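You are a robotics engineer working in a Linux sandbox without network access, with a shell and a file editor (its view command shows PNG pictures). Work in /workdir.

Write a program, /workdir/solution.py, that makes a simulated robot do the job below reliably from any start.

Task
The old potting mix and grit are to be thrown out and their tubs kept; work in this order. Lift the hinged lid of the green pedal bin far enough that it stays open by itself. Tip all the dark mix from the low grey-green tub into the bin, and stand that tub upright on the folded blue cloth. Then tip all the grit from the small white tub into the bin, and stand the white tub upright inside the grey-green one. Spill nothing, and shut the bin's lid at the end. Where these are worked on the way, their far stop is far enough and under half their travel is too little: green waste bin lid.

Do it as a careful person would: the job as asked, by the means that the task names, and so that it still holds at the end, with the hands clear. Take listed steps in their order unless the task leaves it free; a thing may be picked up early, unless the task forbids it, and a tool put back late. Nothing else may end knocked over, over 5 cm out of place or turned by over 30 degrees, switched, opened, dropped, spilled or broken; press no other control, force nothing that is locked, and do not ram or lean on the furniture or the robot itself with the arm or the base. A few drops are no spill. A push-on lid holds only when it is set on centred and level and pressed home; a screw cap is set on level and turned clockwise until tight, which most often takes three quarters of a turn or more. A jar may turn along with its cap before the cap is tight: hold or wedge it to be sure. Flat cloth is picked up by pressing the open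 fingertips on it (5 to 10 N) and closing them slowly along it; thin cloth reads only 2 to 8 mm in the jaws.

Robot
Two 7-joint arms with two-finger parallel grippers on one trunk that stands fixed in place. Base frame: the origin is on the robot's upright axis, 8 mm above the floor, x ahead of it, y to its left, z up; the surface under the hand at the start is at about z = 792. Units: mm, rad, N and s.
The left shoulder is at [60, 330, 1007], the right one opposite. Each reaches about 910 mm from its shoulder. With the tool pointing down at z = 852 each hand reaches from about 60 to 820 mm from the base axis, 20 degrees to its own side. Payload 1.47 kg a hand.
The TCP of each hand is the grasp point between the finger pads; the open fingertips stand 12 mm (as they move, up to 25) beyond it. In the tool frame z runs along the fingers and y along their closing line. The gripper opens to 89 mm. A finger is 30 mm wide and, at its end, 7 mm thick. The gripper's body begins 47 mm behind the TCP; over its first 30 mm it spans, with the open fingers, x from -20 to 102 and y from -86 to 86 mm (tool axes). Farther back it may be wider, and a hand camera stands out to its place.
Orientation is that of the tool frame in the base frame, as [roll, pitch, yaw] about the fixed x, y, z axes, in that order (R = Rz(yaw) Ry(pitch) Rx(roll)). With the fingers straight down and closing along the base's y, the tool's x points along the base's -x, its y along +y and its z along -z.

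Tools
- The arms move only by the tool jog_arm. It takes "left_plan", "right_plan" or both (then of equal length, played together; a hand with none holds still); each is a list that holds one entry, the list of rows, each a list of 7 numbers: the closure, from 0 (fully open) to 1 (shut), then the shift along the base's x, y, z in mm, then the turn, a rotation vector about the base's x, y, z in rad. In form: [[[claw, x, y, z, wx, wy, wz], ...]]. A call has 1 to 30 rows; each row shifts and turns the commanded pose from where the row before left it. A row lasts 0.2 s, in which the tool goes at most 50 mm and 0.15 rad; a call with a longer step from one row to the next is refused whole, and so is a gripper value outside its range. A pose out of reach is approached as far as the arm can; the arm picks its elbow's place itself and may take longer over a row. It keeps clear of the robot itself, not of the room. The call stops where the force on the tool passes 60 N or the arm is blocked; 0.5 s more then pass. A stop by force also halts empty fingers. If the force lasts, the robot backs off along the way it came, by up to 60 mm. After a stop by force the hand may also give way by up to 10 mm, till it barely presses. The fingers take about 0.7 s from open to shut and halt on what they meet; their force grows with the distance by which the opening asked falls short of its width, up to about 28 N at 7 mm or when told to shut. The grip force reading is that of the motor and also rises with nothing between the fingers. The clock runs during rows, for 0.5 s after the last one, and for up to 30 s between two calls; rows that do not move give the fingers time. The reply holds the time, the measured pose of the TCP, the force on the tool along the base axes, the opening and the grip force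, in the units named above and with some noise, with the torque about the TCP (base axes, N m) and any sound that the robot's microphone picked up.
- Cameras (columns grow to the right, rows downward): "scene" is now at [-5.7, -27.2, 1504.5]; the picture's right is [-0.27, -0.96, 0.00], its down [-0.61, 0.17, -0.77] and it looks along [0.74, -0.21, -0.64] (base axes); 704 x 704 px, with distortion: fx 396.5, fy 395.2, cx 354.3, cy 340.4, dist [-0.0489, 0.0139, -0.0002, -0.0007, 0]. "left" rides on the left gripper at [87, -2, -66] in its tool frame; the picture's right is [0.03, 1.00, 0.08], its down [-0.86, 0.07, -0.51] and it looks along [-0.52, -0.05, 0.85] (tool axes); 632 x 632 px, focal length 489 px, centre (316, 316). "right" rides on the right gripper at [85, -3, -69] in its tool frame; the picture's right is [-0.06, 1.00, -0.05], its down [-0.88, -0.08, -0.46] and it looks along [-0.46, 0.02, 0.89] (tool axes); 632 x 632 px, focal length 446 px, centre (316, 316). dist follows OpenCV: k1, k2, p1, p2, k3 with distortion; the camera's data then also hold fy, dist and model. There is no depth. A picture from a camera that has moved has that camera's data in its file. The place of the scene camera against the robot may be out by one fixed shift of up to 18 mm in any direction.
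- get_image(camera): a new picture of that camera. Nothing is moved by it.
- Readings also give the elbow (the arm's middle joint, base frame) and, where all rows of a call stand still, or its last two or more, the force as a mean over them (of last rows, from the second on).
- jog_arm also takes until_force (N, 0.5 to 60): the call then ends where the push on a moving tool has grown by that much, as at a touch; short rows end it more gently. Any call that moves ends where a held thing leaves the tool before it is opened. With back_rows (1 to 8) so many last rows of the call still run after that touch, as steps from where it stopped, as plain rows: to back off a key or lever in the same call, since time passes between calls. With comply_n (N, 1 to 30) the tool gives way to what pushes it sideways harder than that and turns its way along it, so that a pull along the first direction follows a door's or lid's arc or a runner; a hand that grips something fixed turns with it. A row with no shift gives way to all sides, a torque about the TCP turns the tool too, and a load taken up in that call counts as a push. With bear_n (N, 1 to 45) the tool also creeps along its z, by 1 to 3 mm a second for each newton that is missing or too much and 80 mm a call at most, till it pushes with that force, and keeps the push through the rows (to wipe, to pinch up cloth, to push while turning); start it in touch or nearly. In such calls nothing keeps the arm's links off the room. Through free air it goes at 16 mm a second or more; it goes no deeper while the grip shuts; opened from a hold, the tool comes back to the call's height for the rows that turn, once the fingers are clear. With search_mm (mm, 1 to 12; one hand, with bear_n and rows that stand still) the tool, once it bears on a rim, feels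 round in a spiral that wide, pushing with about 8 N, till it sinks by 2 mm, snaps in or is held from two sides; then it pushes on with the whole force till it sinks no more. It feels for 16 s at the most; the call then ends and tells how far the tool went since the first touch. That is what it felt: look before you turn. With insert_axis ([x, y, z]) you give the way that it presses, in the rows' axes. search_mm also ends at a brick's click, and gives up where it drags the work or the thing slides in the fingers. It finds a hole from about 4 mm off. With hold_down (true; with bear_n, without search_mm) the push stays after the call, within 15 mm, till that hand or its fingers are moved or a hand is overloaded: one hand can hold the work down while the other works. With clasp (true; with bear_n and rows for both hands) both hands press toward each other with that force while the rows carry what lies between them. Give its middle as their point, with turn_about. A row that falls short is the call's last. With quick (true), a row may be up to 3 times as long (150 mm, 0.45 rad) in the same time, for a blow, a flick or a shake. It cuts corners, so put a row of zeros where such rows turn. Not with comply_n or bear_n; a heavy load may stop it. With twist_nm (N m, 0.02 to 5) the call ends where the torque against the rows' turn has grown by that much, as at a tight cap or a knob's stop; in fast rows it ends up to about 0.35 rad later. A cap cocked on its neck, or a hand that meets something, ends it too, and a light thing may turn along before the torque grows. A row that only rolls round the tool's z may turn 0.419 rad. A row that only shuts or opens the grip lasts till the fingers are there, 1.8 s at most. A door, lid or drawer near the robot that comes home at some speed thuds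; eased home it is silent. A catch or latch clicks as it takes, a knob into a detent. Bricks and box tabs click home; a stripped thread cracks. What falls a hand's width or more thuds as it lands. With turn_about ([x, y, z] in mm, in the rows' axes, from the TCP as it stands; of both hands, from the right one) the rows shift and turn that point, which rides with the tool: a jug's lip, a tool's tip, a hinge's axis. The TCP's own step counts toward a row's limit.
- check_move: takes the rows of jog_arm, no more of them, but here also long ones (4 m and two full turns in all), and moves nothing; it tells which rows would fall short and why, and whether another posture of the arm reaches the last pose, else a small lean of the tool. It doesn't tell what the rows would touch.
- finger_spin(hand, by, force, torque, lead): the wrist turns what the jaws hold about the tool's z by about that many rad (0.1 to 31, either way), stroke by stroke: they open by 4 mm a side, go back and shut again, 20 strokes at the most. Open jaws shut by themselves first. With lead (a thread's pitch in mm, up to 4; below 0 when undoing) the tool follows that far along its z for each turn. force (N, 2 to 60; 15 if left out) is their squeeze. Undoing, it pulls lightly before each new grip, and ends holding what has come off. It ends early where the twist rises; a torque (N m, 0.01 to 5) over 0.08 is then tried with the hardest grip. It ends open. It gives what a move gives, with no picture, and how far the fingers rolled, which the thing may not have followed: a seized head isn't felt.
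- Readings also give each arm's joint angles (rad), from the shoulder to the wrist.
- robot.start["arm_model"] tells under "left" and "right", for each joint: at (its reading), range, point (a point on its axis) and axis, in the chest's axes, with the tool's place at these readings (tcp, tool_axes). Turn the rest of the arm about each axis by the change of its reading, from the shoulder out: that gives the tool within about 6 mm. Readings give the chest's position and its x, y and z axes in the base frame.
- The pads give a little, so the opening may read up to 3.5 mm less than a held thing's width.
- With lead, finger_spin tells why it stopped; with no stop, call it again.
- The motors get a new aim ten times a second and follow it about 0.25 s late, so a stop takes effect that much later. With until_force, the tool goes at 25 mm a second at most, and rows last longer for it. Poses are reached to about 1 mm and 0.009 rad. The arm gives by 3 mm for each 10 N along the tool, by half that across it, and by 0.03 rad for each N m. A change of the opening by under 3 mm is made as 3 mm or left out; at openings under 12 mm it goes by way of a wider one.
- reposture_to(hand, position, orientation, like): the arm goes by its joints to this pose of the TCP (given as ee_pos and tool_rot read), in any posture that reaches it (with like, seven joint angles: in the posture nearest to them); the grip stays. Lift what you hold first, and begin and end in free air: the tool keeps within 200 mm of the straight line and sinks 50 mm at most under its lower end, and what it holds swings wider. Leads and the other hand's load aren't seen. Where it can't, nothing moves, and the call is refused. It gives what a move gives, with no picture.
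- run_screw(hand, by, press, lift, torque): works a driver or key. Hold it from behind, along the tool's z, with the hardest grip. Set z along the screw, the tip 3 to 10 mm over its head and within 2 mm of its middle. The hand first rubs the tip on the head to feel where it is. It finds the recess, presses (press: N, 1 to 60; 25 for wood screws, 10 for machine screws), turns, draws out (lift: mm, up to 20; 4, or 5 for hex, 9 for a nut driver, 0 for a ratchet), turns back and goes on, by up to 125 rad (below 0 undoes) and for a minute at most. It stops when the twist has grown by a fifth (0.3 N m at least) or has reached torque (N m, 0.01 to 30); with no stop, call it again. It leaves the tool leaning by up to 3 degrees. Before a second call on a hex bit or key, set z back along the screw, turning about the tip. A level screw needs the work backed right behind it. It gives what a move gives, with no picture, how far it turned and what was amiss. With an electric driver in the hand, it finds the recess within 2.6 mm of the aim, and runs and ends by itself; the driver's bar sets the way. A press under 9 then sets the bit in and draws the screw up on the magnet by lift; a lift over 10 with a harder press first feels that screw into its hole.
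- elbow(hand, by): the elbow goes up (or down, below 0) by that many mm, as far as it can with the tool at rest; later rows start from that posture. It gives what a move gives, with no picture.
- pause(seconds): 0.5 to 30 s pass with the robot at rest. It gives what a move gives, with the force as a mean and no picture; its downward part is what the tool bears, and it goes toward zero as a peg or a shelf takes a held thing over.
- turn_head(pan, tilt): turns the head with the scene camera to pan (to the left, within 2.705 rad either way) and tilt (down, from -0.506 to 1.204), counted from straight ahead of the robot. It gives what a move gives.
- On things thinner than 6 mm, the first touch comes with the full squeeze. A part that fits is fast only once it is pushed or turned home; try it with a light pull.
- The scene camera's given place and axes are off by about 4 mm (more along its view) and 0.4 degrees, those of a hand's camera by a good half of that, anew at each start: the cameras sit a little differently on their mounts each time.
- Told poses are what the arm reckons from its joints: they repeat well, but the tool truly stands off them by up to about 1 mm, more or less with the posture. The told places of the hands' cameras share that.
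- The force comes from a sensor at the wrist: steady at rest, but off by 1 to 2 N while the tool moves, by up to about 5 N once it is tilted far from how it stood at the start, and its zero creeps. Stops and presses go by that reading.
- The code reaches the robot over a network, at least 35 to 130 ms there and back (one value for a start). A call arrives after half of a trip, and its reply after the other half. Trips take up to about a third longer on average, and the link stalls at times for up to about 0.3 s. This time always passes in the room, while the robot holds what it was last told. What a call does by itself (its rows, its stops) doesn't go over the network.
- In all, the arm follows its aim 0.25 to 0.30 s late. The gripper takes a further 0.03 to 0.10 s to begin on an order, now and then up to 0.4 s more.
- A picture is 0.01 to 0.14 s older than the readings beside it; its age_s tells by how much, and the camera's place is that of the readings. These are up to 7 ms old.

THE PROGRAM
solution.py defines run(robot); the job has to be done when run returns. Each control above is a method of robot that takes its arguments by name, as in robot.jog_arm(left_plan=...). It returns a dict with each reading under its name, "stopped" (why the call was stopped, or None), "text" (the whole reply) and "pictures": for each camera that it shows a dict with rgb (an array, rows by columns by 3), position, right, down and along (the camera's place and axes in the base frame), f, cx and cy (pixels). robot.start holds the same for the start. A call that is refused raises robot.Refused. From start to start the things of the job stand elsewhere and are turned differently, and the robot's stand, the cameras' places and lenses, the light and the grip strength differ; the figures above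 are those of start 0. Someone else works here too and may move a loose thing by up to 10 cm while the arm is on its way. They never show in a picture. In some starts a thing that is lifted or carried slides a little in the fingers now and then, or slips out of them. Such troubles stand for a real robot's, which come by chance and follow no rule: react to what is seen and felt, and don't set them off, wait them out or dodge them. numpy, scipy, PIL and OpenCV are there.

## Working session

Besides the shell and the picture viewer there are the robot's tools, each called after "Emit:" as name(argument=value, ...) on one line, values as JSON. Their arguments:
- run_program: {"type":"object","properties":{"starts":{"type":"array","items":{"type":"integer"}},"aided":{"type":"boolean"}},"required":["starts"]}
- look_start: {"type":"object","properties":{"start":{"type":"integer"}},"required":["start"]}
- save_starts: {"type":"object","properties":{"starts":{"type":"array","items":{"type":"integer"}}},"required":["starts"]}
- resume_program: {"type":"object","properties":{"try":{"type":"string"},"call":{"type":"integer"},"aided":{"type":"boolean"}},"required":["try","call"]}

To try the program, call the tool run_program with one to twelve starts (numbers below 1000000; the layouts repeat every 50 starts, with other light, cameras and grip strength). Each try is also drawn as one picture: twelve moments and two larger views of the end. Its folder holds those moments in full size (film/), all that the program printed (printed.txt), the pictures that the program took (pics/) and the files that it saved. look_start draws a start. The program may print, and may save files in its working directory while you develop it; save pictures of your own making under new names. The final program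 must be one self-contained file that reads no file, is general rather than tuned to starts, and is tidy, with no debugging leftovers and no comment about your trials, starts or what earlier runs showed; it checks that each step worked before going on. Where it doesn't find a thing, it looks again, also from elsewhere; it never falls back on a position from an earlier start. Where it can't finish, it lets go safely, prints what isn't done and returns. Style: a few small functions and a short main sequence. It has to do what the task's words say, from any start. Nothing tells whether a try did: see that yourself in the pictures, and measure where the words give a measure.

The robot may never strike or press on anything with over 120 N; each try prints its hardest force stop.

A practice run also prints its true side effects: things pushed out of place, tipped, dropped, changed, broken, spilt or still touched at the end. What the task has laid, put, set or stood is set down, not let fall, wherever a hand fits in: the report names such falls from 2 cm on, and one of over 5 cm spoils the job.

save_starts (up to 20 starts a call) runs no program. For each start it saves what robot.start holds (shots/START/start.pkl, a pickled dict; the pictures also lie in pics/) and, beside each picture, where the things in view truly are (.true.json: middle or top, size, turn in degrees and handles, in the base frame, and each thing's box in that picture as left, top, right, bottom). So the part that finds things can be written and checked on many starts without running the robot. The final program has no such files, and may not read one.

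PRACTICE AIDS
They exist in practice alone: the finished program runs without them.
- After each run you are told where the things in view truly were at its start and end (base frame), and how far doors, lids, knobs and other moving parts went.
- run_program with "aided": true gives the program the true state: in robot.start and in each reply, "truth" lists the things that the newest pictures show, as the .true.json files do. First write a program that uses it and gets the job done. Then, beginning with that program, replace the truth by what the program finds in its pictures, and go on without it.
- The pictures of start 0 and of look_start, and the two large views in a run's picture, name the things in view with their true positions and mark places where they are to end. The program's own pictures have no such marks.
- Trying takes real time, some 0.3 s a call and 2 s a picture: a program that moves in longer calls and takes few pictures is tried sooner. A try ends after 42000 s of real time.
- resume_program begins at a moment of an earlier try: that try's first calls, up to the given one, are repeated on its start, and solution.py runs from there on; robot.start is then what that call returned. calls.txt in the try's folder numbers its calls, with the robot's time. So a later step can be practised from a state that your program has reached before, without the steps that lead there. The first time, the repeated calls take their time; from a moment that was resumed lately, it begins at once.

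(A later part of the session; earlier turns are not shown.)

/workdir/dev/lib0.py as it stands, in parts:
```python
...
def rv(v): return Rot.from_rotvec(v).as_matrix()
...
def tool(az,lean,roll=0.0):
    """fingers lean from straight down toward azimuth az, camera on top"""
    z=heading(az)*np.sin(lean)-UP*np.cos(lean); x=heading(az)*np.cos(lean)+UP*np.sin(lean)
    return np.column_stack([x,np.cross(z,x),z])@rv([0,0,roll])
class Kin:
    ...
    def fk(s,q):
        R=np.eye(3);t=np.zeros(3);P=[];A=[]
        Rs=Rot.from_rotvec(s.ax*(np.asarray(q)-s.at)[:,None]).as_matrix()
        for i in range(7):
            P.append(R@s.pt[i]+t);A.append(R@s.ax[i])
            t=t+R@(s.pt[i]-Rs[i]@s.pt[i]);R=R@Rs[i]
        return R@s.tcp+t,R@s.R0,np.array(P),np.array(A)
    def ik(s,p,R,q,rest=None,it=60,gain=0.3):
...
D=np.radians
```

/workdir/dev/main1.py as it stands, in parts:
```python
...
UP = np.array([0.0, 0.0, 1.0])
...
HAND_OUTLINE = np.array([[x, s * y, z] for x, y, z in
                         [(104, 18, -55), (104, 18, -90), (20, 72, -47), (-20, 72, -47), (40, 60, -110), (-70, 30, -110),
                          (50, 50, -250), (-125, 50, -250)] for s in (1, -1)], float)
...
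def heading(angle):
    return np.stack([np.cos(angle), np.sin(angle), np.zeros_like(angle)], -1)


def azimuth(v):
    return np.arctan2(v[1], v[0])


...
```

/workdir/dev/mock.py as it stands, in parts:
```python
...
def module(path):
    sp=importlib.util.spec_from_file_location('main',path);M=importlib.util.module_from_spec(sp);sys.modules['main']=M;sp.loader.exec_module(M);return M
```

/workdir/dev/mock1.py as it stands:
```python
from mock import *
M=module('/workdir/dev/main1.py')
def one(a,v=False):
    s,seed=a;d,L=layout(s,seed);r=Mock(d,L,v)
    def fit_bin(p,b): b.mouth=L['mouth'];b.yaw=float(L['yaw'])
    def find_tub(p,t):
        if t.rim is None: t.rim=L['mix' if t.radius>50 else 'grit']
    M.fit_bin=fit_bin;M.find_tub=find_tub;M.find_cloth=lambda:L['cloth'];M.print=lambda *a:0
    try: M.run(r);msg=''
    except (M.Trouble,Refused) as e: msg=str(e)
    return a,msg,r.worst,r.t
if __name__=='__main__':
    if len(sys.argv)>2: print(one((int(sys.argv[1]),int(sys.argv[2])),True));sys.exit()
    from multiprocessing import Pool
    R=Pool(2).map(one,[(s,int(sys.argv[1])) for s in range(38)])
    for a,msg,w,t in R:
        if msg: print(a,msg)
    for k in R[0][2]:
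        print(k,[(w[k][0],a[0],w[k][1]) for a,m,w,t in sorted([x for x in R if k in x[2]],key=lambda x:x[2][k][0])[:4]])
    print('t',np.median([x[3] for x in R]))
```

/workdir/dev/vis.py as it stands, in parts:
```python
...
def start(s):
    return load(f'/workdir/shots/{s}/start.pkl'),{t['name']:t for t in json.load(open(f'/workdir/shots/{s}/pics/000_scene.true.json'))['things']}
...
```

```bash
cd /workdir/dev && export OMP_NUM_THREADS=1; python3 mock1.py 10 0 | cut -c1-150; python3 mock1.py 4 0 | cut -c1-150
```

```text
left reposture [ 1.56 -0.91 -0.57  1.69 -0.56  2.2  -2.31] [-0.   -0.75  0.    1.92  0.    1.62  0.  ]
left run:339>rest:170 [ 301.  233. 1335.] [ 0.23 -1.33  0.04  2.44  0.2   0.82 -0.15]
left run:339>rest:171>set_opening:136 [ 301.  233. 1335.] [ 0.23 -1.33  0.04  2.44  0.2   0.82 -0.15]
right reposture [ 1.14 -0.73 -0.52  1.73 -0.38  2.04 -2.59] [-0.   -0.75 -0.    1.92  0.    1.62 -0.  ]
right run:339>rest:170 [ 246. -148. 1335.] [ 0.45 -1.34  0.07  2.43  0.41  0.86 -0.32]
right run:339>rest:171>set_opening:136 [ 246. -148. 1335.] [ 0.45 -1.34  0.07  2.43  0.41  0.86 -0.32]
right reposture [ 0.45 -1.34  0.07  2.43  0.41  0.86 -0.32] [ 0.77 -1.33 -0.    2.45 -0.    0.8  -0.  ]
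left run:342>open_lid:203 [ 353.  212. 1255.] [ 0.26 -1.3   0.08  2.7   0.24  0.52 -0.17]
left run:342>open_lid:205>set_opening:136 [ 353.  212. 1255.] [ 0.26 -1.3   0.08  2.7   0.24  0.52 -0.17]
left run:342>open_lid:207 [ 347.   88. 1169.] [ 0.78 -1.08 -0.16  2.91 -0.34  0.04 -1.37]
left run:342>open_lid:209 [ 396.  101. 1169.] [ 0.83 -0.93 -0.33  2.84 -0.37 -0.04 -1.49]
left run:342>open_lid:211 [ 570.  255. 1301.] [ 1.35 -0.98 -0.94  2.28  0.04  0.06 -1.39]
left run:342>open_lid:211 [ 651.  279. 1282.] [ 1.73 -1.2  -1.14  2.12  0.3  -0.1  -1.16]
left run:342>open_lid:214 [ 524.  318. 1292.] [ 1.23 -1.26 -0.89  2.45  0.31  0.03 -1.1 ]
left run:342>open_lid:215>rest:170 [ 301.  233. 1335.] [ 0.12 -1.33  0.06  2.43  0.34  0.84 -0.26]
left open_lid:215>rest:171>set_opening:136 [ 301.  233. 1335.] [ 0.12 -1.33  0.06  2.43  0.34  0.84 -0.26]
left reposture [ 0.12 -1.33  0.06  2.43  0.34  0.84 -0.26] [ 0.38 -1.33  0.    2.45 -0.    0.8   0.  ]
right run:344>pick:267 [ 469. -330. 1195.] [ 0.24 -0.81 -0.17  2.43 -0.27  0.69  0.2 ]
right run:344>pick:270 [ 648. -106. 1039.] [ 0.52  0.13 -0.16  1.91 -0.01  0.52  0.06]
right run:344>pick:274 [ 670. -127.  952.] [ 0.45  0.28 -0.13  1.98  0.1   0.3  -0.07]
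right run:344>pick:276>set_opening:136 [ 670. -127.  952.] [ 0.45  0.28 -0.13  1.98  0.1   0.3  -0.07]
right run:344>pick:278 [ 694. -119.  877.] [ 0.41  0.48 -0.08  1.92  0.15  0.16 -0.11]
right run:344>pick:280>set_opening:136 [ 694. -119.  877.] [ 0.41  0.48 -0.08  1.92  0.15  0.16 -0.11]
right run:344>pick:283 [ 694. -119.  917.] [ 0.43  0.41 -0.11  1.9   0.13  0.25 -0.09]
right run:345>pour:303 [ 410.  -78. 1263.] [ 0.63 -0.49 -0.01  1.88 -0.01  1.17  0.  ]
right run:345>pour:306 [ 581.   89. 1263.] [ 0.67  0.19 -0.02  1.3   0.11  0.89 -0.16]
right run:345>pour:307 [ 560.  152. 1327.] [ 0.6   0.12  0.18  1.56 -0.04  0.2  -1.63]
right run:345>pour:307 [ 497.  176. 1308.] [ 1.88  0.98 -1.79  1.86 -0.29 -0.85 -1.4 ]
right run:345>pour:310 [ 581.   89. 1263.] [ 0.62  0.19  0.04  1.3   0.1   0.88 -0.15]
right run:345>pour:312 [ 410.  -78. 1263.] [ 0.59 -0.49  0.02  1.88  0.02  1.17 -0.01]
right run:346>stand:317 [ 430. -184. 1001.] [ 0.62 -0.65 -0.31  2.72  0.06  0.52 -0.45]
right run:346>stand:320 [ 430. -184.  918.] [ 0.74 -0.49 -0.45  2.86  0.14  0.2  -0.57]
right run:346>stand:322>feel:129 [ 430. -184.  897.] [ 0.83 -0.43 -0.54  2.88  0.18  0.11 -0.62]
right run:346>stand:323>set_opening:136 [ 430. -184.  897.] [ 0.83 -0.43 -0.54  2.88  0.18  0.11 -0.62]
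right run:346>stand:326 [ 430. -184.  947.] [ 0.67 -0.56 -0.38  2.82  0.1   0.32 -0.52]
right run:346>stand:328 [ 335. -196. 1058.] [ 0.52 -1.11 -0.15  2.78  0.04  0.91 -0.32]
right run:347>rest:170 [ 246. -148. 1335.] [ 0.62 -1.33  0.04  2.44  0.21  0.82 -0.16]
right run:347>rest:171>set_opening:136 [ 246. -148. 1335.] [ 0.62 -1.33  0.04  2.44  0.21  0.82 -0.16]
left run:348>pick:267 [ 399.  330. 1195.] [ 0.14 -0.85 -0.08  2.28 -0.11  1.16  0.09]
left run:348>pick:270 [ 437.  415. 1059.] [ 0.03 -0.64 -0.2   2.47 -0.18  0.92  0.14]
left run:348>pick:274 [435. 413. 965.] [ 0.01 -0.57 -0.23  2.7  -0.22  0.62  0.16]
left run:348>pick:276>set_opening:136 [435. 413. 965.] [ 0.01 -0.57 -0.23  2.7  -0.22  0.62  0.16]
left run:348>pick:278 [459. 419. 890.] [ 0.02 -0.3  -0.27  2.74 -0.22  0.31  0.16]
left run:348>pick:280>set_opening:136 [459. 419. 890.] [ 0.02 -0.3  -0.27  2.74 -0.22  0.31  0.16]
left run:348>pick:283 [459. 419. 930.] [ 0.02 -0.4  -0.26  2.68 -0.21  0.46  0.15]
left run:349>pour:303 [ 329.  264. 1272.] [ 0.27 -0.77 -0.01  1.9  -0.01  1.61  0.01]
left run:349>pour:306 [ 552.  174. 1272.] [ 0.33 -0.25 -0.04  1.69  0.05  1.06 -0.1 ]
left run:349>pour:307 [ 558.  136. 1282.] [ 0.5  -0.43 -0.14  2.26 -0.24  0.03 -1.47]
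left run:349>pour:307 [ 525.  109. 1317.] [-0.48 -0.22  0.87  2.41  0.08 -1.13 -2.64]
left run:349>pour:310 [ 552.  174. 1272.] [ 0.4  -0.25 -0.09  1.69  0.03  1.06 -0.09]
left run:349>pour:312 [ 329.  264. 1272.] [ 0.33 -0.77 -0.03  1.9  -0.05  1.62  0.05]
left run:350>stand:317 [391. 355. 995.] [ 0.34 -0.87 -0.48  2.71 -0.23  0.88 -0.38]
left run:350>stand:320 [391. 355. 912.] [ 0.33 -0.74 -0.58  2.89 -0.28  0.59 -0.42]
left run:350>stand:322>feel:129 [391. 355. 891.] [ 0.34 -0.68 -0.62  2.92 -0.29  0.5  -0.44]
left run:350>stand:323>set_opening:136 [391. 355. 891.] [ 0.34 -0.68 -0.62  2.92 -0.29  0.5  -0.44]
left run:350>stand:326 [391. 355. 941.] [ 0.33 -0.8  -0.54  2.83 -0.26  0.7  -0.4 ]
left run:350>stand:328 [ 336.  351. 1059.] [ 0.29 -1.1  -0.35  2.64 -0.18  1.2  -0.34]
left run:351>rest:170 [ 301.  233. 1335.] [ 0.34 -1.33  0.01  2.45  0.06  0.8  -0.04]
left run:351>rest:171>set_opening:136 [ 301.  233. 1335.] [ 0.34 -1.33  0.01  2.45  0.06  0.8  -0.04]
right run:352>pick:270 [ 328.  290. 1049.] [ 0.77  0.29  0.44  1.73 -0.22  0.54  0.14]
right run:352>pick:274 [332. 305. 965.] [ 0.83  0.42  0.36  1.78 -0.34  0.36  0.23]
right run:352>pick:276>set_opening:136 [332. 305. 965.] [ 0.83  0.42  0.36  1.78 -0.34  0.36  0.23]
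right run:352>pick:278 [342. 328. 890.] [ 0.92  0.61  0.26  1.71 -0.43  0.24  0.31]
right run:352>pick:280>set_opening:136 [342. 328. 890.] [ 0.92  0.61  0.26  1.71 -0.43  0.24  0.31]
right run:352>pick:283 [342. 328. 930.] [ 0.89  0.55  0.31  1.69 -0.39  0.33  0.27]
right run:353 [342. 328. 990.] [ 0.85  0.48  0.37  1.63 -0.33  0.46  0.21]
right run:355>stand:317 [ 376.  -97. 1018.] [ 0.43 -0.71  0.28  2.72 -0.1   0.54  0.48]
right run:355>stand:320 [376. -97. 935.] [ 0.32 -0.57  0.41  2.88 -0.16  0.23  0.59]
right run:355>stand:322>feel:129 [376. -97. 914.] [ 0.25 -0.51  0.48  2.9  -0.2   0.14  0.63]
right run:355>stand:323>set_opening:136 [376. -97. 914.] [ 0.25 -0.51  0.48  2.9  -0.2   0.14  0.63]
right run:355>stand:326 [376. -97. 964.] [ 0.38 -0.63  0.35  2.83 -0.13  0.35  0.54]
right run:355>stand:328 [ 317. -176. 1072.] [ 0.51 -1.16  0.12  2.78 -0.09  0.93  0.33]
right run:356>rest:170 [ 246. -148. 1335.] [ 0.81 -1.33 -0.01  2.45 -0.05  0.8   0.04]
right run:356>rest:171>set_opening:136 [ 246. -148. 1335.] [ 0.81 -1.33 -0.01  2.45 -0.05  0.8   0.04]
left run:357>shut_lid:223>set_opening:136 [ 301.  233. 1335.] [ 0.34 -1.33  0.01  2.45  0.06  0.8  -0.04]
left run:357>shut_lid:225 [ 524.  318. 1292.] [ 1.27 -1.31 -0.96  2.46 -0.08  0.02 -0.8 ]
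left run:357>shut_lid:227 [ 639.  276. 1286.] [ 1.68 -1.18 -1.17  2.15 -0.1  -0.08 -0.88]
left run:357>shut_lid:228 [ 459.  178. 1269.] [ 1.12 -1.04 -0.66  2.49 -0.57  0.27 -1.22]
left run:357>shut_lid:228 [ 396.  101. 1191.] [ 0.93 -0.96 -0.45  2.75 -0.76  0.07 -1.18]
left run:357>shut_lid:229>feel:129 [ 396.  101. 1135.] [ 0.78 -0.85 -0.43  2.87 -0.8  -0.17 -1.16]
left run:357>shut_lid:230 [ 338.   85. 1157.] [ 0.82 -1.1  -0.26  2.92 -0.76  0.06 -1.04]
left run:357>shut_lid:231>rest:170 [ 301.  233. 1335.] [ 0.45 -1.33 -0.02  2.44 -0.1   0.81  0.07]
left shut_lid:231>rest:171>set_opening:136 [ 301.  233. 1335.] [ 0.45 -1.33 -0.02  2.44 -0.1   0.81  0.07]
((10, 0), '', {'bin': (14.55, 'run:349>pour:307'), 'bench': (91.11, 'run:344>pick:278'), 'arms': (11.42, 'run:352>pick:270'), 'mast': (-19.9, 'run:345
left reposture [ 1.56 -0.92 -0.57  1.69 -0.56  2.2  -2.31] [-0.   -0.75 -0.    1.92 -0.    1.62 -0.  ]
left run:339>rest:170 [ 306.  244. 1331.] [ 0.21 -1.34  0.03  2.46  0.17  0.81 -0.13]
left run:339>rest:171>set_opening:136 [ 306.  244. 1331.] [ 0.21 -1.34  0.03  2.46  0.17  0.81 -0.13]
right reposture [ 1.14 -0.73 -0.52  1.72 -0.38  2.05 -2.59] [ 0.   -0.75  0.    1.92 -0.    1.62  0.  ]
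right run:339>rest:170 [ 263. -168. 1331.] [ 0.4  -1.34  0.06  2.45  0.36  0.84 -0.27]
right run:339>rest:171>set_opening:136 [ 263. -168. 1331.] [ 0.4  -1.34  0.06  2.45  0.36  0.84 -0.27]
right reposture [ 0.4  -1.34  0.06  2.45  0.36  0.84 -0.27] [ 0.67 -1.34  0.    2.46  0.    0.8   0.  ]
right run:342>open_lid:203 [ 478.    4. 1251.] [ 0.67 -0.42  0.    2.31 -0.    0.04  0.  ]
right run:342>open_lid:205>set_opening:136 [ 478.    4. 1251.] [ 0.67 -0.42  0.    2.31 -0.    0.04  0.  ]
right run:342>open_lid:207 [ 436.  145. 1165.] [ 0.34 -0.1   0.45  2.26 -0.42 -0.31 -1.16]
right run:342>open_lid:209 [ 486.  141. 1165.] [ 0.36  0.03  0.31  2.1  -0.78 -0.32 -0.89]
right run:342>open_lid:211 [ 684.   20. 1297.] [ 0.19  0.57  0.02  0.96 -1.68 -0.7   1.05]
((4, 0), 'would fall short 29 run:342>open_lid:211 q=[ 0.14  1.05  0.26  0.38 -1.73 -0.66  1.78]', {'bin': (46.72, 'run:342>open_lid:211'), 'bench': (
```

```bash
cd /workdir/dev && export OMP_NUM_THREADS=1; cat > pourtest.py <<'E'
from mock import *
M=module('/workdir/dev/main1.py')
d,_=start(0)
def rot(kind,az,al,s,u):
    first=max(al,min(al+D(14),D(46)))
    if kind[0]=='pitch':
        _,rmax,b0,b1,pw=kind
        end=D(142)-al
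        return tool(az,np.interp(u,[0,b0,1],[first,min(end,D(b1)),end]),s*D(rmax)*u**pw)
    if kind[0]=='fore':
        _,extra,mx=kind
        lean=np.interp(u,[0,.25,.5,1],[first,min(al+D(extra),D(mx)),min(al+D(extra),D(mx)),al])
        return rv(heading(az)*s*D(133)*u)@tool(az,lean)
def test(kind):
    out=[]
    for side,r,H,als in (('right',67,62,(26,35,50)),('left',41.5,75,(22,31))):
        K=Kin(d,side);s=1 if side=='left' else -1;S=np.array([60,330*s,1007])
        for b in ((530,140),(545,-65),(610,50),(680,90),(720,70)):
            for al in als:
                if b[0]>670 and al<30 and s<0 or b[0]>700 and al<40 and s<0 or b[0]<600 and al>40: continue
                m=np.array([*b,1152.]);az=M.azimuth(m-S);a=D(al);R0=tool(0,a);hp=np.array([-5,s*(r-3),3])
                q=np.array([-s*az,-.2,0,1.6,0,.9,0]);Q=[];E=[];mast=1e9
                for u in np.linspace(0,1,41):
                    R=rot(kind,az,a,s,u);T=R@R0.T;ax=T[:,2];tcp=T@hp
                    below=max(r*np.hypot(*ax[:2])+H*max(ax[2],0),-(tcp+M.HAND_OUTLINE[:10]@R.T)[:,2].min())
                    p=m-15*ax*M.FLAT+(below+28)*UP+tcp-heading(az)*np.interp(u,[0,.3],[25,0])
                    q2,e=K.ik(p,R,q,it=30 if u==0 else 10)
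                    if e<3:q=q2
                    Q.append(q);E.append(e);P=K.fk(q)[2];mast=min(mast,np.hypot(*P[3,:2]))
                Q=np.array(Q);mar=np.minimum(Q-K.lo,K.hi-Q).min(0)
                out.append('%s %s %d: bad %d j3 %.2f stretch %.2f m5 %.2f m6 %.2f m7 %.2f jump %.2f mast %.0f'%(side[0],b,al,(np.array(E)>3).sum(),np.abs(Q[:,2]).max(),Q[:,3].min(),*mar[4:],np.abs(np.diff(Q,axis=0)).max(),mast))
    return out
for k in (('pitch',145,.35,92,1.5),('fore',25,60)):
    print(k);print('\n'.join(test(k)))
E
python3 pourtest.py
```

```text
('pitch', 145, 0.35, 92, 1.5)
r (530, 140) 26: bad 27 j3 0.18 stretch 1.35 m5 0.69 m6 1.62 m7 0.21 jump 0.62 mast 298
r (530, 140) 35: bad 27 j3 0.11 stretch 1.51 m5 0.69 m6 1.62 m7 0.22 jump 0.51 mast 297
r (545, -65) 26: bad 0 j3 0.77 stretch 1.78 m5 2.77 m6 0.46 m7 0.39 jump 0.14 mast 316
r (545, -65) 35: bad 0 j3 0.73 stretch 1.91 m5 2.80 m6 0.68 m7 0.34 jump 0.11 mast 330
r (610, 50) 26: bad 27 j3 0.24 stretch 1.33 m5 0.69 m6 1.61 m7 0.21 jump 0.64 mast 313
r (610, 50) 35: bad 27 j3 0.16 stretch 1.50 m5 0.69 m6 1.62 m7 0.22 jump 0.53 mast 312
r (610, 50) 50: bad 27 j3 0.11 stretch 1.51 m5 0.70 m6 1.62 m7 0.23 jump 0.44 mast 311
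r (680, 90) 35: bad 0 j3 0.75 stretch 1.05 m5 2.64 m6 0.89 m7 0.39 jump 0.15 mast 292
r (680, 90) 50: bad 0 j3 0.78 stretch 1.25 m5 2.60 m6 1.22 m7 0.58 jump 0.13 mast 269
r (720, 70) 50: bad 0 j3 0.59 stretch 1.10 m5 2.72 m6 1.26 m7 0.95 jump 0.09 mast 271
l (530, 140) 22: bad 0 j3 0.35 stretch 1.81 m5 2.93 m6 0.36 m7 0.46 jump 0.14 mast 327
l (530, 140) 31: bad 0 j3 0.33 stretch 1.99 m5 2.92 m6 0.59 m7 0.50 jump 0.11 mast 325
l (545, -65) 22: bad 28 j3 1.16 stretch 1.40 m5 0.48 m6 1.53 m7 0.05 jump 1.21 mast 314
l (545, -65) 31: bad 0 j3 2.17 stretch 1.63 m5 2.15 m6 0.62 m7 0.18 jump 0.61 mast 325
l (610, 50) 22: bad 0 j3 2.28 stretch 1.43 m5 2.37 m6 0.43 m7 0.19 jump 0.67 mast 328
l (610, 50) 31: bad 0 j3 2.21 stretch 1.66 m5 2.42 m6 0.62 m7 0.24 jump 0.44 mast 333
l (680, 90) 22: bad 28 j3 0.35 stretch 1.20 m5 0.63 m6 1.54 m7 0.21 jump 0.88 mast 328
l (680, 90) 31: bad 28 j3 0.21 stretch 1.47 m5 0.58 m6 1.56 m7 0.16 jump 0.82 mast 327
l (720, 70) 22: bad 0 j3 0.91 stretch 0.87 m5 2.58 m6 0.58 m7 0.32 jump 0.27 mast 337
l (720, 70) 31: bad 0 j3 0.96 stretch 1.24 m5 2.52 m6 0.74 m7 0.30 jump 0.27 mast 336
('fore', 25, 60)
r (530, 140) 26: bad 0 j3 0.23 stretch 1.35 m5 0.87 m6 1.51 m7 2.89 jump 0.07 mast 202
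r (530, 140) 35: bad 0 j3 0.11 stretch 1.52 m5 0.78 m6 1.63 m7 2.87 jump 0.07 mast 235
r (545, -65) 26: bad 0 j3 0.73 stretch 1.78 m5 0.78 m6 1.25 m7 2.86 jump 0.07 mast 301
r (545, -65) 35: bad 0 j3 1.16 stretch 1.91 m5 0.86 m6 1.55 m7 2.81 jump 0.08 mast 280
r (610, 50) 26: bad 0 j3 0.26 stretch 1.33 m5 0.88 m6 1.52 m7 2.89 jump 0.07 mast 226
r (610, 50) 35: bad 0 j3 0.12 stretch 1.50 m5 0.79 m6 1.65 m7 2.87 jump 0.07 mast 253
r (610, 50) 50: bad 0 j3 0.11 stretch 1.55 m5 0.71 m6 1.96 m7 2.85 jump 0.07 mast 283
r (680, 90) 35: bad 0 j3 0.90 stretch 1.05 m5 1.23 m6 2.07 m7 2.87 jump 0.06 mast 182
r (680, 90) 50: bad 0 j3 0.86 stretch 1.17 m5 0.97 m6 2.12 m7 2.80 jump 0.07 mast 200
r (720, 70) 50: bad 0 j3 1.09 stretch 1.00 m5 1.17 m6 2.13 m7 2.78 jump 0.07 mast 191
l (530, 140) 22: bad 0 j3 1.09 stretch 1.81 m5 0.87 m6 1.20 m7 2.75 jump 0.07 mast 284
l (530, 140) 31: bad 0 j3 1.24 stretch 1.99 m5 1.26 m6 2.06 m7 2.66 jump 0.06 mast 164
l (545, -65) 22: bad 0 j3 0.12 stretch 1.40 m5 0.80 m6 1.34 m7 2.78 jump 0.07 mast 244
l (545, -65) 31: bad 0 j3 0.26 stretch 1.63 m5 0.74 m6 1.48 m7 2.74 jump 0.08 mast 271
l (610, 50) 22: bad 0 j3 0.17 stretch 1.43 m5 0.79 m6 1.31 m7 2.78 jump 0.07 mast 279
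l (610, 50) 31: bad 0 j3 0.33 stretch 1.66 m5 0.74 m6 1.47 m7 2.74 jump 0.08 mast 298
l (680, 90) 22: bad 0 j3 0.27 stretch 1.20 m5 0.89 m6 1.47 m7 2.81 jump 0.07 mast 269
l (680, 90) 31: bad 0 j3 0.10 stretch 1.47 m5 0.79 m6 1.58 m7 2.76 jump 0.08 mast 288
l (720, 70) 22: bad 0 j3 0.62 stretch 0.87 m5 1.11 m6 1.68 m7 2.86 jump 0.07 mast 249
l (720, 70) 31: bad 0 j3 0.48 stretch 1.24 m5 0.95 m6 1.76 m7 2.80 jump 0.07 mast 259
```

```bash
cd /workdir && ls -la . dev runs && cat dev/main1.py
```

```text
.:
total 36
drwxr-xr-x  7 agent agent 4096 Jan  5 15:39 .
drwxr-xr-x 22 root  root  4096 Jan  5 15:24 ..
drwxr-xr-x  2 agent agent 4096 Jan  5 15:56 dev
drwxr-xr-x  2 agent agent 4096 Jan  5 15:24 pics
drwxr-xr-x  6 agent agent 4096 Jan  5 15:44 runs
drwxr-xr-x 40 agent agent 4096 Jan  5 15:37 shots
-rw-r--r--  1 agent agent 6586 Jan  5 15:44 solution.py
drwxr-xr-x  3 agent agent 4096 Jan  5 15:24 start0

dev:
total 76
drwxr-xr-x 2 agent agent  4096 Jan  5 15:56 .
drwxr-xr-x 7 agent agent  4096 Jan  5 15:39 ..
-rw-r--r-- 1 agent agent  1107 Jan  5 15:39 e1.py
-rw-r--r-- 1 agent agent  1359 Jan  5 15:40 e2.py
-rw-r--r-- 1 agent agent  2161 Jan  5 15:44 e3.py
-rw-r--r-- 1 agent agent  1370 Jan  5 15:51 ik1.py
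-rw-r--r-- 1 agent agent  4425 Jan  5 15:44 lib0.py
-rw-r--r-- 1 agent agent 13787 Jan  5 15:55 main1.py
-rw-r--r-- 1 agent agent  5262 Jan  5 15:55 mock.py
-rw-r--r-- 1 agent agent   923 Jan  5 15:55 mock1.py
-rw-r--r-- 1 agent agent  1959 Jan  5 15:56 pourtest.py
-rw-r--r-- 1 agent agent   748 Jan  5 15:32 sheet.py
-rw-r--r-- 1 agent agent   989 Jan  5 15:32 tab.py
-rw-r--r-- 1 agent agent  1439 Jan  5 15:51 vis.py

runs:
total 24
drwxr-xr-x 6 agent agent 4096 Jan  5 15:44 .
drwxr-xr-x 7 agent agent 4096 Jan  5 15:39 ..
drwxr-xr-x 4 agent agent 4096 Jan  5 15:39 003_start0
drwxr-xr-x 4 agent agent 4096 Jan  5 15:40 004_start0
drwxr-xr-x 4 agent agent 4096 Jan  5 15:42 005_start0
drwxr-xr-x 4 agent agent 4096 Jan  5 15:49 006_start0
from collections import namedtuple
from dataclasses import dataclass

import cv2
import numpy as np
from scipy.spatial.transform import Rotation

DEG = np.pi / 180
UP = np.array([0.0, 0.0, 1.0])
FLAT = np.array([1.0, 1.0, 0.0])

FULL_OPENING = 89.0
BIN_RADIUS, BIN_HEIGHT = 125.0, 345.0
LID_OPEN = 94 * DEG
FORK_OPENING = 58.0
HAND_OUTLINE = np.array([[x, s * y, z] for x, y, z in
                         [(104, 18, -55), (104, 18, -90), (20, 72, -47), (-20, 72, -47), (40, 60, -110), (-70, 30, -110),
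                          (50, 50, -250), (-125, 50, -250)] for s in (1, -1)], float)
WRIST = np.array([-76.0, 0.0, -247.0])

Pose = namedtuple("Pose", "p R")


class Trouble(Exception):
    """A step did not work as planned."""


def unit(v):
    return v / np.linalg.norm(v)


def heading(angle):
    return np.stack([np.cos(angle), np.sin(angle), np.zeros_like(angle)], -1)


def azimuth(v):
    return np.arctan2(v[1], v[0])


def span(v):
    return np.hypot(v[..., 0], v[..., 1])


def wrap(angle):
    return (angle + np.pi) % (2 * np.pi) - np.pi


def turn(vector):
    return Rotation.from_rotvec(vector).as_matrix()


def turn_between(start, end):
    return Rotation.from_matrix(end @ start.T).as_rotvec()


def tool_axes(toward, lean, roll=0.0):
    z = heading(toward) * np.sin(lean) - UP * np.cos(lean)
    x = heading(toward) * np.cos(lean) + UP * np.sin(lean)
    return np.column_stack([x, np.cross(z, x), z]) @ turn(roll * UP)


@dataclass
class Bin:
    mouth: np.ndarray
    yaw: float

    def lid(self, angle):
        """Hinge point and the lid's axes: toward the tab, to the robot's right, out of its top."""
        back = heading(self.yaw)
        along = UP * np.sin(angle) - back * np.cos(angle)
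        normal = UP * np.cos(angle) + back * np.sin(angle)
        return Pose(self.mouth + BIN_RADIUS * back + 4 * UP, np.column_stack([along, np.cross(normal, along), normal]))


@dataclass
class Tub:
    name: str
    radius: float
    height: float
    rim: np.ndarray = None


class Hand:
    def __init__(self, robot, name):
        self.robot, self.name, self.reading = robot, name, robot.start
        self.shoulder = np.add(robot.start["chest position"], robot.start["arm_model"][name]["point"][0])
        self.side = np.sign(self.shoulder[1])
        self.closure = 0.0
        self.load = None

    @property
    def pose(self):
        return Pose(np.array(self.reading[self.name + "_ee_pos"]),
                    Rotation.from_euler("xyz", self.reading[self.name + "_tool_rot"]).as_matrix())

    @property
    def opening(self):
        return self.reading[self.name + "_width"]

    def bearing(self, point):
        return azimuth(point - self.shoulder)

    def look(self):
        return self.robot.get_image(camera=self.name)["pictures"][self.name]

    def plans(self, poses, step):
        rows, last = [], self.pose
        for pose in poses:
            change = np.r_[pose.p - last.p, turn_between(last.R, pose.R)]
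            count = int(max(np.linalg.norm(change[:3]) / step, np.linalg.norm(change[3:]) / 0.145)) + 1
            rows += [[self.closure, *(change / count).tolist()]] * count
            last = pose
        return [{self.name + "_plan": [rows[i:i + 30]]} for i in range(0, len(rows), 30)]

    def move(self, poses, step=45.0):
        for plan in self.plans(poses, step):
            verdict = self.robot.check_move(**plan)["text"]
            if "fall short" in verdict:
                raise Trouble(verdict)
            self.reading = self.robot.jog_arm(**plan)
            if self.reading["stopped"]:
                raise Trouble(self.reading["stopped"])

    def shift(self, by, step=20.0):
        self.move([Pose(self.pose.p + by, self.pose.R)], step)

    def feel(self, by, force):
        for plan in self.plans([Pose(self.pose.p + by, self.pose.R)], 2.5):
            self.reading = self.robot.jog_arm(until_force=force, **plan)
            if self.reading["stopped"]:
                return True
        return False

    def set_opening(self, width):
        self.closure = 1 - width / FULL_OPENING
        self.reading = self.robot.jog_arm(**{self.name + "_plan": [[[self.closure, 0, 0, 0, 0, 0, 0]]]})

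    def wait(self, seconds):
        self.reading = self.robot.pause(seconds=seconds)

    def travel(self, goal, around, step=45.0):
        """Go to a pose on a spiral round an upright axis, never nearer to it than the two ends are."""
        start = self.pose
        ends = [np.array([azimuth(around - e.p), span(e.p - around), e.p[2]]) for e in (start, goal)]
        first, last = (turn(-self.bearing(e.p) * UP) @ e.R for e in (start, goal))
        length = np.linalg.norm((ends[1] - ends[0]) * [max(ends[0][1], ends[1][1]), 1, 1])
        count = int(max(length / step, np.linalg.norm(turn_between(start.R, goal.R)) / 0.12)) + 1
        poses = []
        for share in np.linspace(0, 1, count + 1)[1:]:
            angle, radius, z = ends[0] + share * (ends[1] - ends[0])
            p = around * FLAT - radius * heading(angle) + z * UP
            poses.append(Pose(p, turn(self.bearing(p) * UP) @ turn(share * turn_between(first, last)) @ first))
        self.move(poses, step)

    def unwind(self, pose, wrist=0.8):
        """Go to a pose by the joints, ending with the elbow up and the wrist untwisted."""
        like = [-self.side * self.bearing(pose.p), -0.8, 0, 2.3, 0, wrist, 0]
        self.reading = self.robot.reposture_to(hand=self.name, position=pose.p.tolist(), like=[float(q) for q in like],
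                                               orientation=Rotation.from_matrix(pose.R).as_euler("xyz").tolist())


def rest_pose(hand, bin_):
    toward = hand.bearing(bin_.mouth)
    p = hand.shoulder * FLAT + 260 * heading(toward) + (bin_.mouth[2] + 180) * UP
    return Pose(p, tool_axes(toward, 70 * DEG))


def rest(hand, bin_):
    pose = rest_pose(hand, bin_)
    hand.travel(pose, bin_.mouth)
    hand.set_opening(FULL_OPENING)
    if np.abs(hand.reading[hand.name + "_joint angles"])[2::2].max() > 0.25:
        hand.unwind(pose)


def fork_pose(hand, bin_, angle, out=0.0):
    lid = bin_.lid(angle)
    z = tool_axes(bin_.yaw - hand.side * 57 * DEG, np.interp(angle / DEG, [15, 94], [72, 100]) * DEG)[:, 2]
    across = unit(lid.R[:, 2] - (lid.R[:, 2] @ z) * z)
    y = -hand.side * across
    knots = [6, 14, 30, 70]
    around = np.interp(angle / DEG, knots, [-3, 8, 45, 85]) * DEG
    radius = np.interp(angle / DEG, knots, [143, 105, 85, 76]) + out
    tip = lid.p + lid.R @ [BIN_RADIUS + radius * np.cos(around), -hand.side * radius * np.sin(around), -2]
    return Pose(tip + FORK_OPENING / 2 * across - 20 * z, np.column_stack([np.cross(y, z), y, z]))


def lid_hand(hands, bin_):
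    def stretch(hand):
        pose = fork_pose(hand, bin_, LID_OPEN)
        return np.linalg.norm(pose.p + WRIST[2] * pose.R[:, 2] - hand.shoulder)
    return min(hands, key=stretch)


def shifted(pose, by):
    return Pose(pose.p + by, pose.R)


def open_lid(hands, bin_):
    hand = lid_hand(hands, bin_)
    other = hands[hand is hands[0]]
    back = heading(bin_.yaw)
    hand.move([shifted(hand.pose, unit((bin_.mouth - hand.pose.p) * FLAT) * (span(bin_.mouth - hand.pose.p) - 200) - 80 * UP)])
    fit_bin([hand.look()], bin_)
    hand.set_opening(FORK_OPENING)
    below = shifted(fork_pose(hand, bin_, 0), -22 * UP)
    hand.travel(shifted(below, -50 * back), bin_.mouth)
    fit_bin([other.look()], bin_)
    hand.move([below], 15)
    hand.look()
    hand.move([fork_pose(hand, bin_, a * DEG) for a in np.linspace(0, 93.5, 40)], 15)
    hand.look()
    beside = fork_pose(hand, bin_, 88 * DEG, out=70)
    hand.move([fork_pose(hand, bin_, 88 * DEG), beside, shifted(beside, -100 * back)], 20)
    rest(hand, bin_)
    fit_bin([h.look() for h in hands], bin_)


def shut_lid(hands, bin_):
    hand = lid_hand(hands, bin_)
    other = hands[hand is hands[0]]
    back = heading(bin_.yaw)
    hand.set_opening(FORK_OPENING)
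    beside = fork_pose(hand, bin_, 88 * DEG, out=70)
    hand.travel(shifted(beside, -100 * back), bin_.mouth)
    fit_bin([other.look()], bin_)
    hand.move([beside, fork_pose(hand, bin_, 88 * DEG)], 20)
    hand.move([fork_pose(hand, bin_, a * DEG) for a in np.linspace(88, 0, 40)], 15)
    print('pressed', hand.feel(-70 * UP, 4), hand.pose.p[2] - bin_.mouth[2])
    hand.move([shifted(hand.pose, 22 * UP), shifted(hand.pose, 22 * UP - 60 * back)], 20)
    rest(hand, bin_)
    fit_bin([h.look() for h in hands], bin_)


def roomy_pose(hand, bin_, rim, held):
    """The tool pose that puts a held tub's rim at a point, upright, turned so that the arm has room."""
    def cost(pose, skew):
        to_bin = span(pose.p + HAND_OUTLINE @ pose.R.T - bin_.mouth).min() - BIN_RADIUS
        fold = np.linalg.norm(pose.p + pose.R @ WRIST - hand.shoulder)
        return abs(skew) + 5 * max(0, 35 - to_bin) + 2 * max(0, 220 - fold)
    options = []
    for skew in range(-90, 91, 5):
        toward = hand.bearing(rim) + np.arcsin(held.p[1] / span(rim - hand.shoulder)) + skew * DEG
        pose = Pose(rim + turn(toward * UP) @ held.p, turn(toward * UP) @ held.R)
        options.append((cost(pose, skew), skew, pose))
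    return min(options)[2]


def pinch(hand, bin_, tub, depth=23.0):
    """The tool's pose for a grip on the wall, in a frame at the rim's middle whose x the fingers lean toward."""
    lean = np.interp(span(tub.rim - hand.shoulder), [400, 650, 780, 860], [22, 32, 38, 52]) * DEG
    wall = np.sign(wrap(hand.bearing(tub.rim) - hand.bearing(bin_.mouth)))
    R = tool_axes(0.0, lean)
    low, front = R @ [-15, 0, 24], R @ [15, 0, 24]
    rear = low[0] - depth * np.tan(lean)
    bulge = (front[0] - rear) ** 2 / (8 * tub.radius)
    return Pose(np.array([-(front[0] + rear) / 2, wall * (tub.radius - 1 - bulge / 2), -low[2] - depth]), R)


def view_pose(hand, R, point, distance):
    camera, along = np.array([86.0, 0, -67]), np.array([-0.48, 0, 0.88])
    return Pose(point - R @ (camera + distance * along), R)


def pick(hand, bin_, tub):
    overview = hand.shoulder * FLAT + (bin_.mouth[0] - (200 if hand.side > 0 else 130)) * heading(0.0) + (bin_.mouth[2] + 40) * UP
    hand.travel(Pose(overview, tool_axes(0.0, (32 if hand.side > 0 else 48) * DEG)), bin_.mouth) if tub.rim is None else None
    find_tub([hand.look()], tub)
    R = roomy_pose(hand, bin_, tub.rim, pinch(hand, bin_, tub)).R
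    hand.travel(view_pose(hand, R, tub.rim + 40 * unit((tub.rim - bin_.mouth) * FLAT), 270), bin_.mouth)
    find_tub([hand.look()], tub)
    held = pinch(hand, bin_, tub)
    pose = roomy_pose(hand, bin_, tub.rim, held)
    hand.move([shifted(pose, 75 * UP - 25 * unit(pose.R[:, 2] * FLAT))])
    find_tub([hand.look()], tub)
    hand.set_opening(30)
    pose = roomy_pose(hand, bin_, tub.rim, held)
    hand.move([shifted(pose, 40 * UP), pose], 15)
    hand.look()
    hand.set_opening(0)
    hand.look()
    hand.load = held
    hand.shift(40 * UP, 10)
    hand.look()


def pour_pose(hand, bin_, tub, share):
    held = hand.load
    lean = np.arccos(-held.R[2, 2])
    first = max(lean, min(lean + 14 * DEG, 44 * DEG))
    R = tool_axes(hand.bearing(bin_.mouth), first + (138 * DEG - lean - first) * share ** 1.5,
                  np.sign(held.p[1]) * 158 * DEG * share)
    tub_axes = R @ held.R.T
    axis, tcp = tub_axes[:, 2], tub_axes @ held.p
    below = max(tub.radius * span(axis) + tub.height * max(axis[2], 0), -(tcp + HAND_OUTLINE[:4] @ R.T)[:, 2].min())
    return Pose(bin_.mouth - 15 * axis * FLAT + (below + 30) * UP + tcp, R)


def pour(hands, hand, bin_, tub):
    other = hands[hand is hands[0]]
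    near = shifted(pour_pose(hand, bin_, tub, 0), -240 * heading(hand.bearing(bin_.mouth)))
    near = Pose(near.p, turn(hand.bearing(near.p) * UP) @ hand.load.R)
    hand.travel(near, bin_.mouth, 30)
    hand.look()
    fit_bin([other.look()], bin_)
    hand.move([pour_pose(hand, bin_, tub, 0)], 25)
    hand.move([pour_pose(hand, bin_, tub, s) for s in np.linspace(0, 1, 51)[1:]], 25)
    hand.wait(1.0)
    hand.look()
    hand.move([pour_pose(hand, bin_, tub, s) for s in np.linspace(1, 0, 25)[1:]], 25)
    hand.look()
    hand.move([near], 30)


def stand(hand, bin_, tub, spot):
    pose = roomy_pose(hand, bin_, spot + tub.height * UP, hand.load)
    hand.travel(shifted(pose, 105 * UP), bin_.mouth, 30)
    hand.look()
    hand.robot.get_image(camera='scene')
    hand.move([shifted(pose, 22 * UP)], 15)
    hand.look()
    print('down', hand.feel(-45 * UP, 6), hand.pose.p[2] - pose.p[2])
    hand.set_opening(22)
    hand.load = None
    tub.rim = spot + tub.height * UP
    hand.shift(50 * UP, 15)
    hand.closure = 0
    hand.travel(view_pose(hand, pose.R, tub.rim + 30 * unit((tub.rim - bin_.mouth) * FLAT), 270), bin_.mouth)
    find_tub([hand.look()], tub)


def run(robot):
    hands = left, right = Hand(robot, "left"), Hand(robot, "right")
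    mix, grit = Tub("tub of potting mix", 67.0, 62.0), Tub("tub of grit", 41.5, 75.0)
    bin_ = Bin(None, None)
    fit_bin(list(robot.start["pictures"].values()), bin_)
    for hand in hands:
        hand.unwind(Pose(hand.shoulder + [280, 0, 250], tool_axes(0.0, 20 * DEG)), 1.5)
        rest(hand, bin_)
    fit_bin([h.look() for h in hands], bin_)
    robot.get_image(camera='scene')
    open_lid(hands, bin_)
    robot.get_image(camera='scene')
    pick(right, bin_, mix)
    pour(hands, right, bin_, mix)
    stand(right, bin_, mix, find_cloth())
    rest(right, bin_)
    pick(left, bin_, grit)
    pour(hands, left, bin_, grit)
    stand(left, bin_, grit, bin_.mouth + [-160, 180, -BIN_HEIGHT])
    rest(left, bin_)
    pick(right, bin_, grit)
    right.shift(60 * UP)
    find_tub([], mix)
    stand(right, bin_, grit, mix.rim - (mix.height - 4) * UP)
    rest(right, bin_)
    shut_lid(hands, bin_)
    robot.get_image(camera='scene')
```

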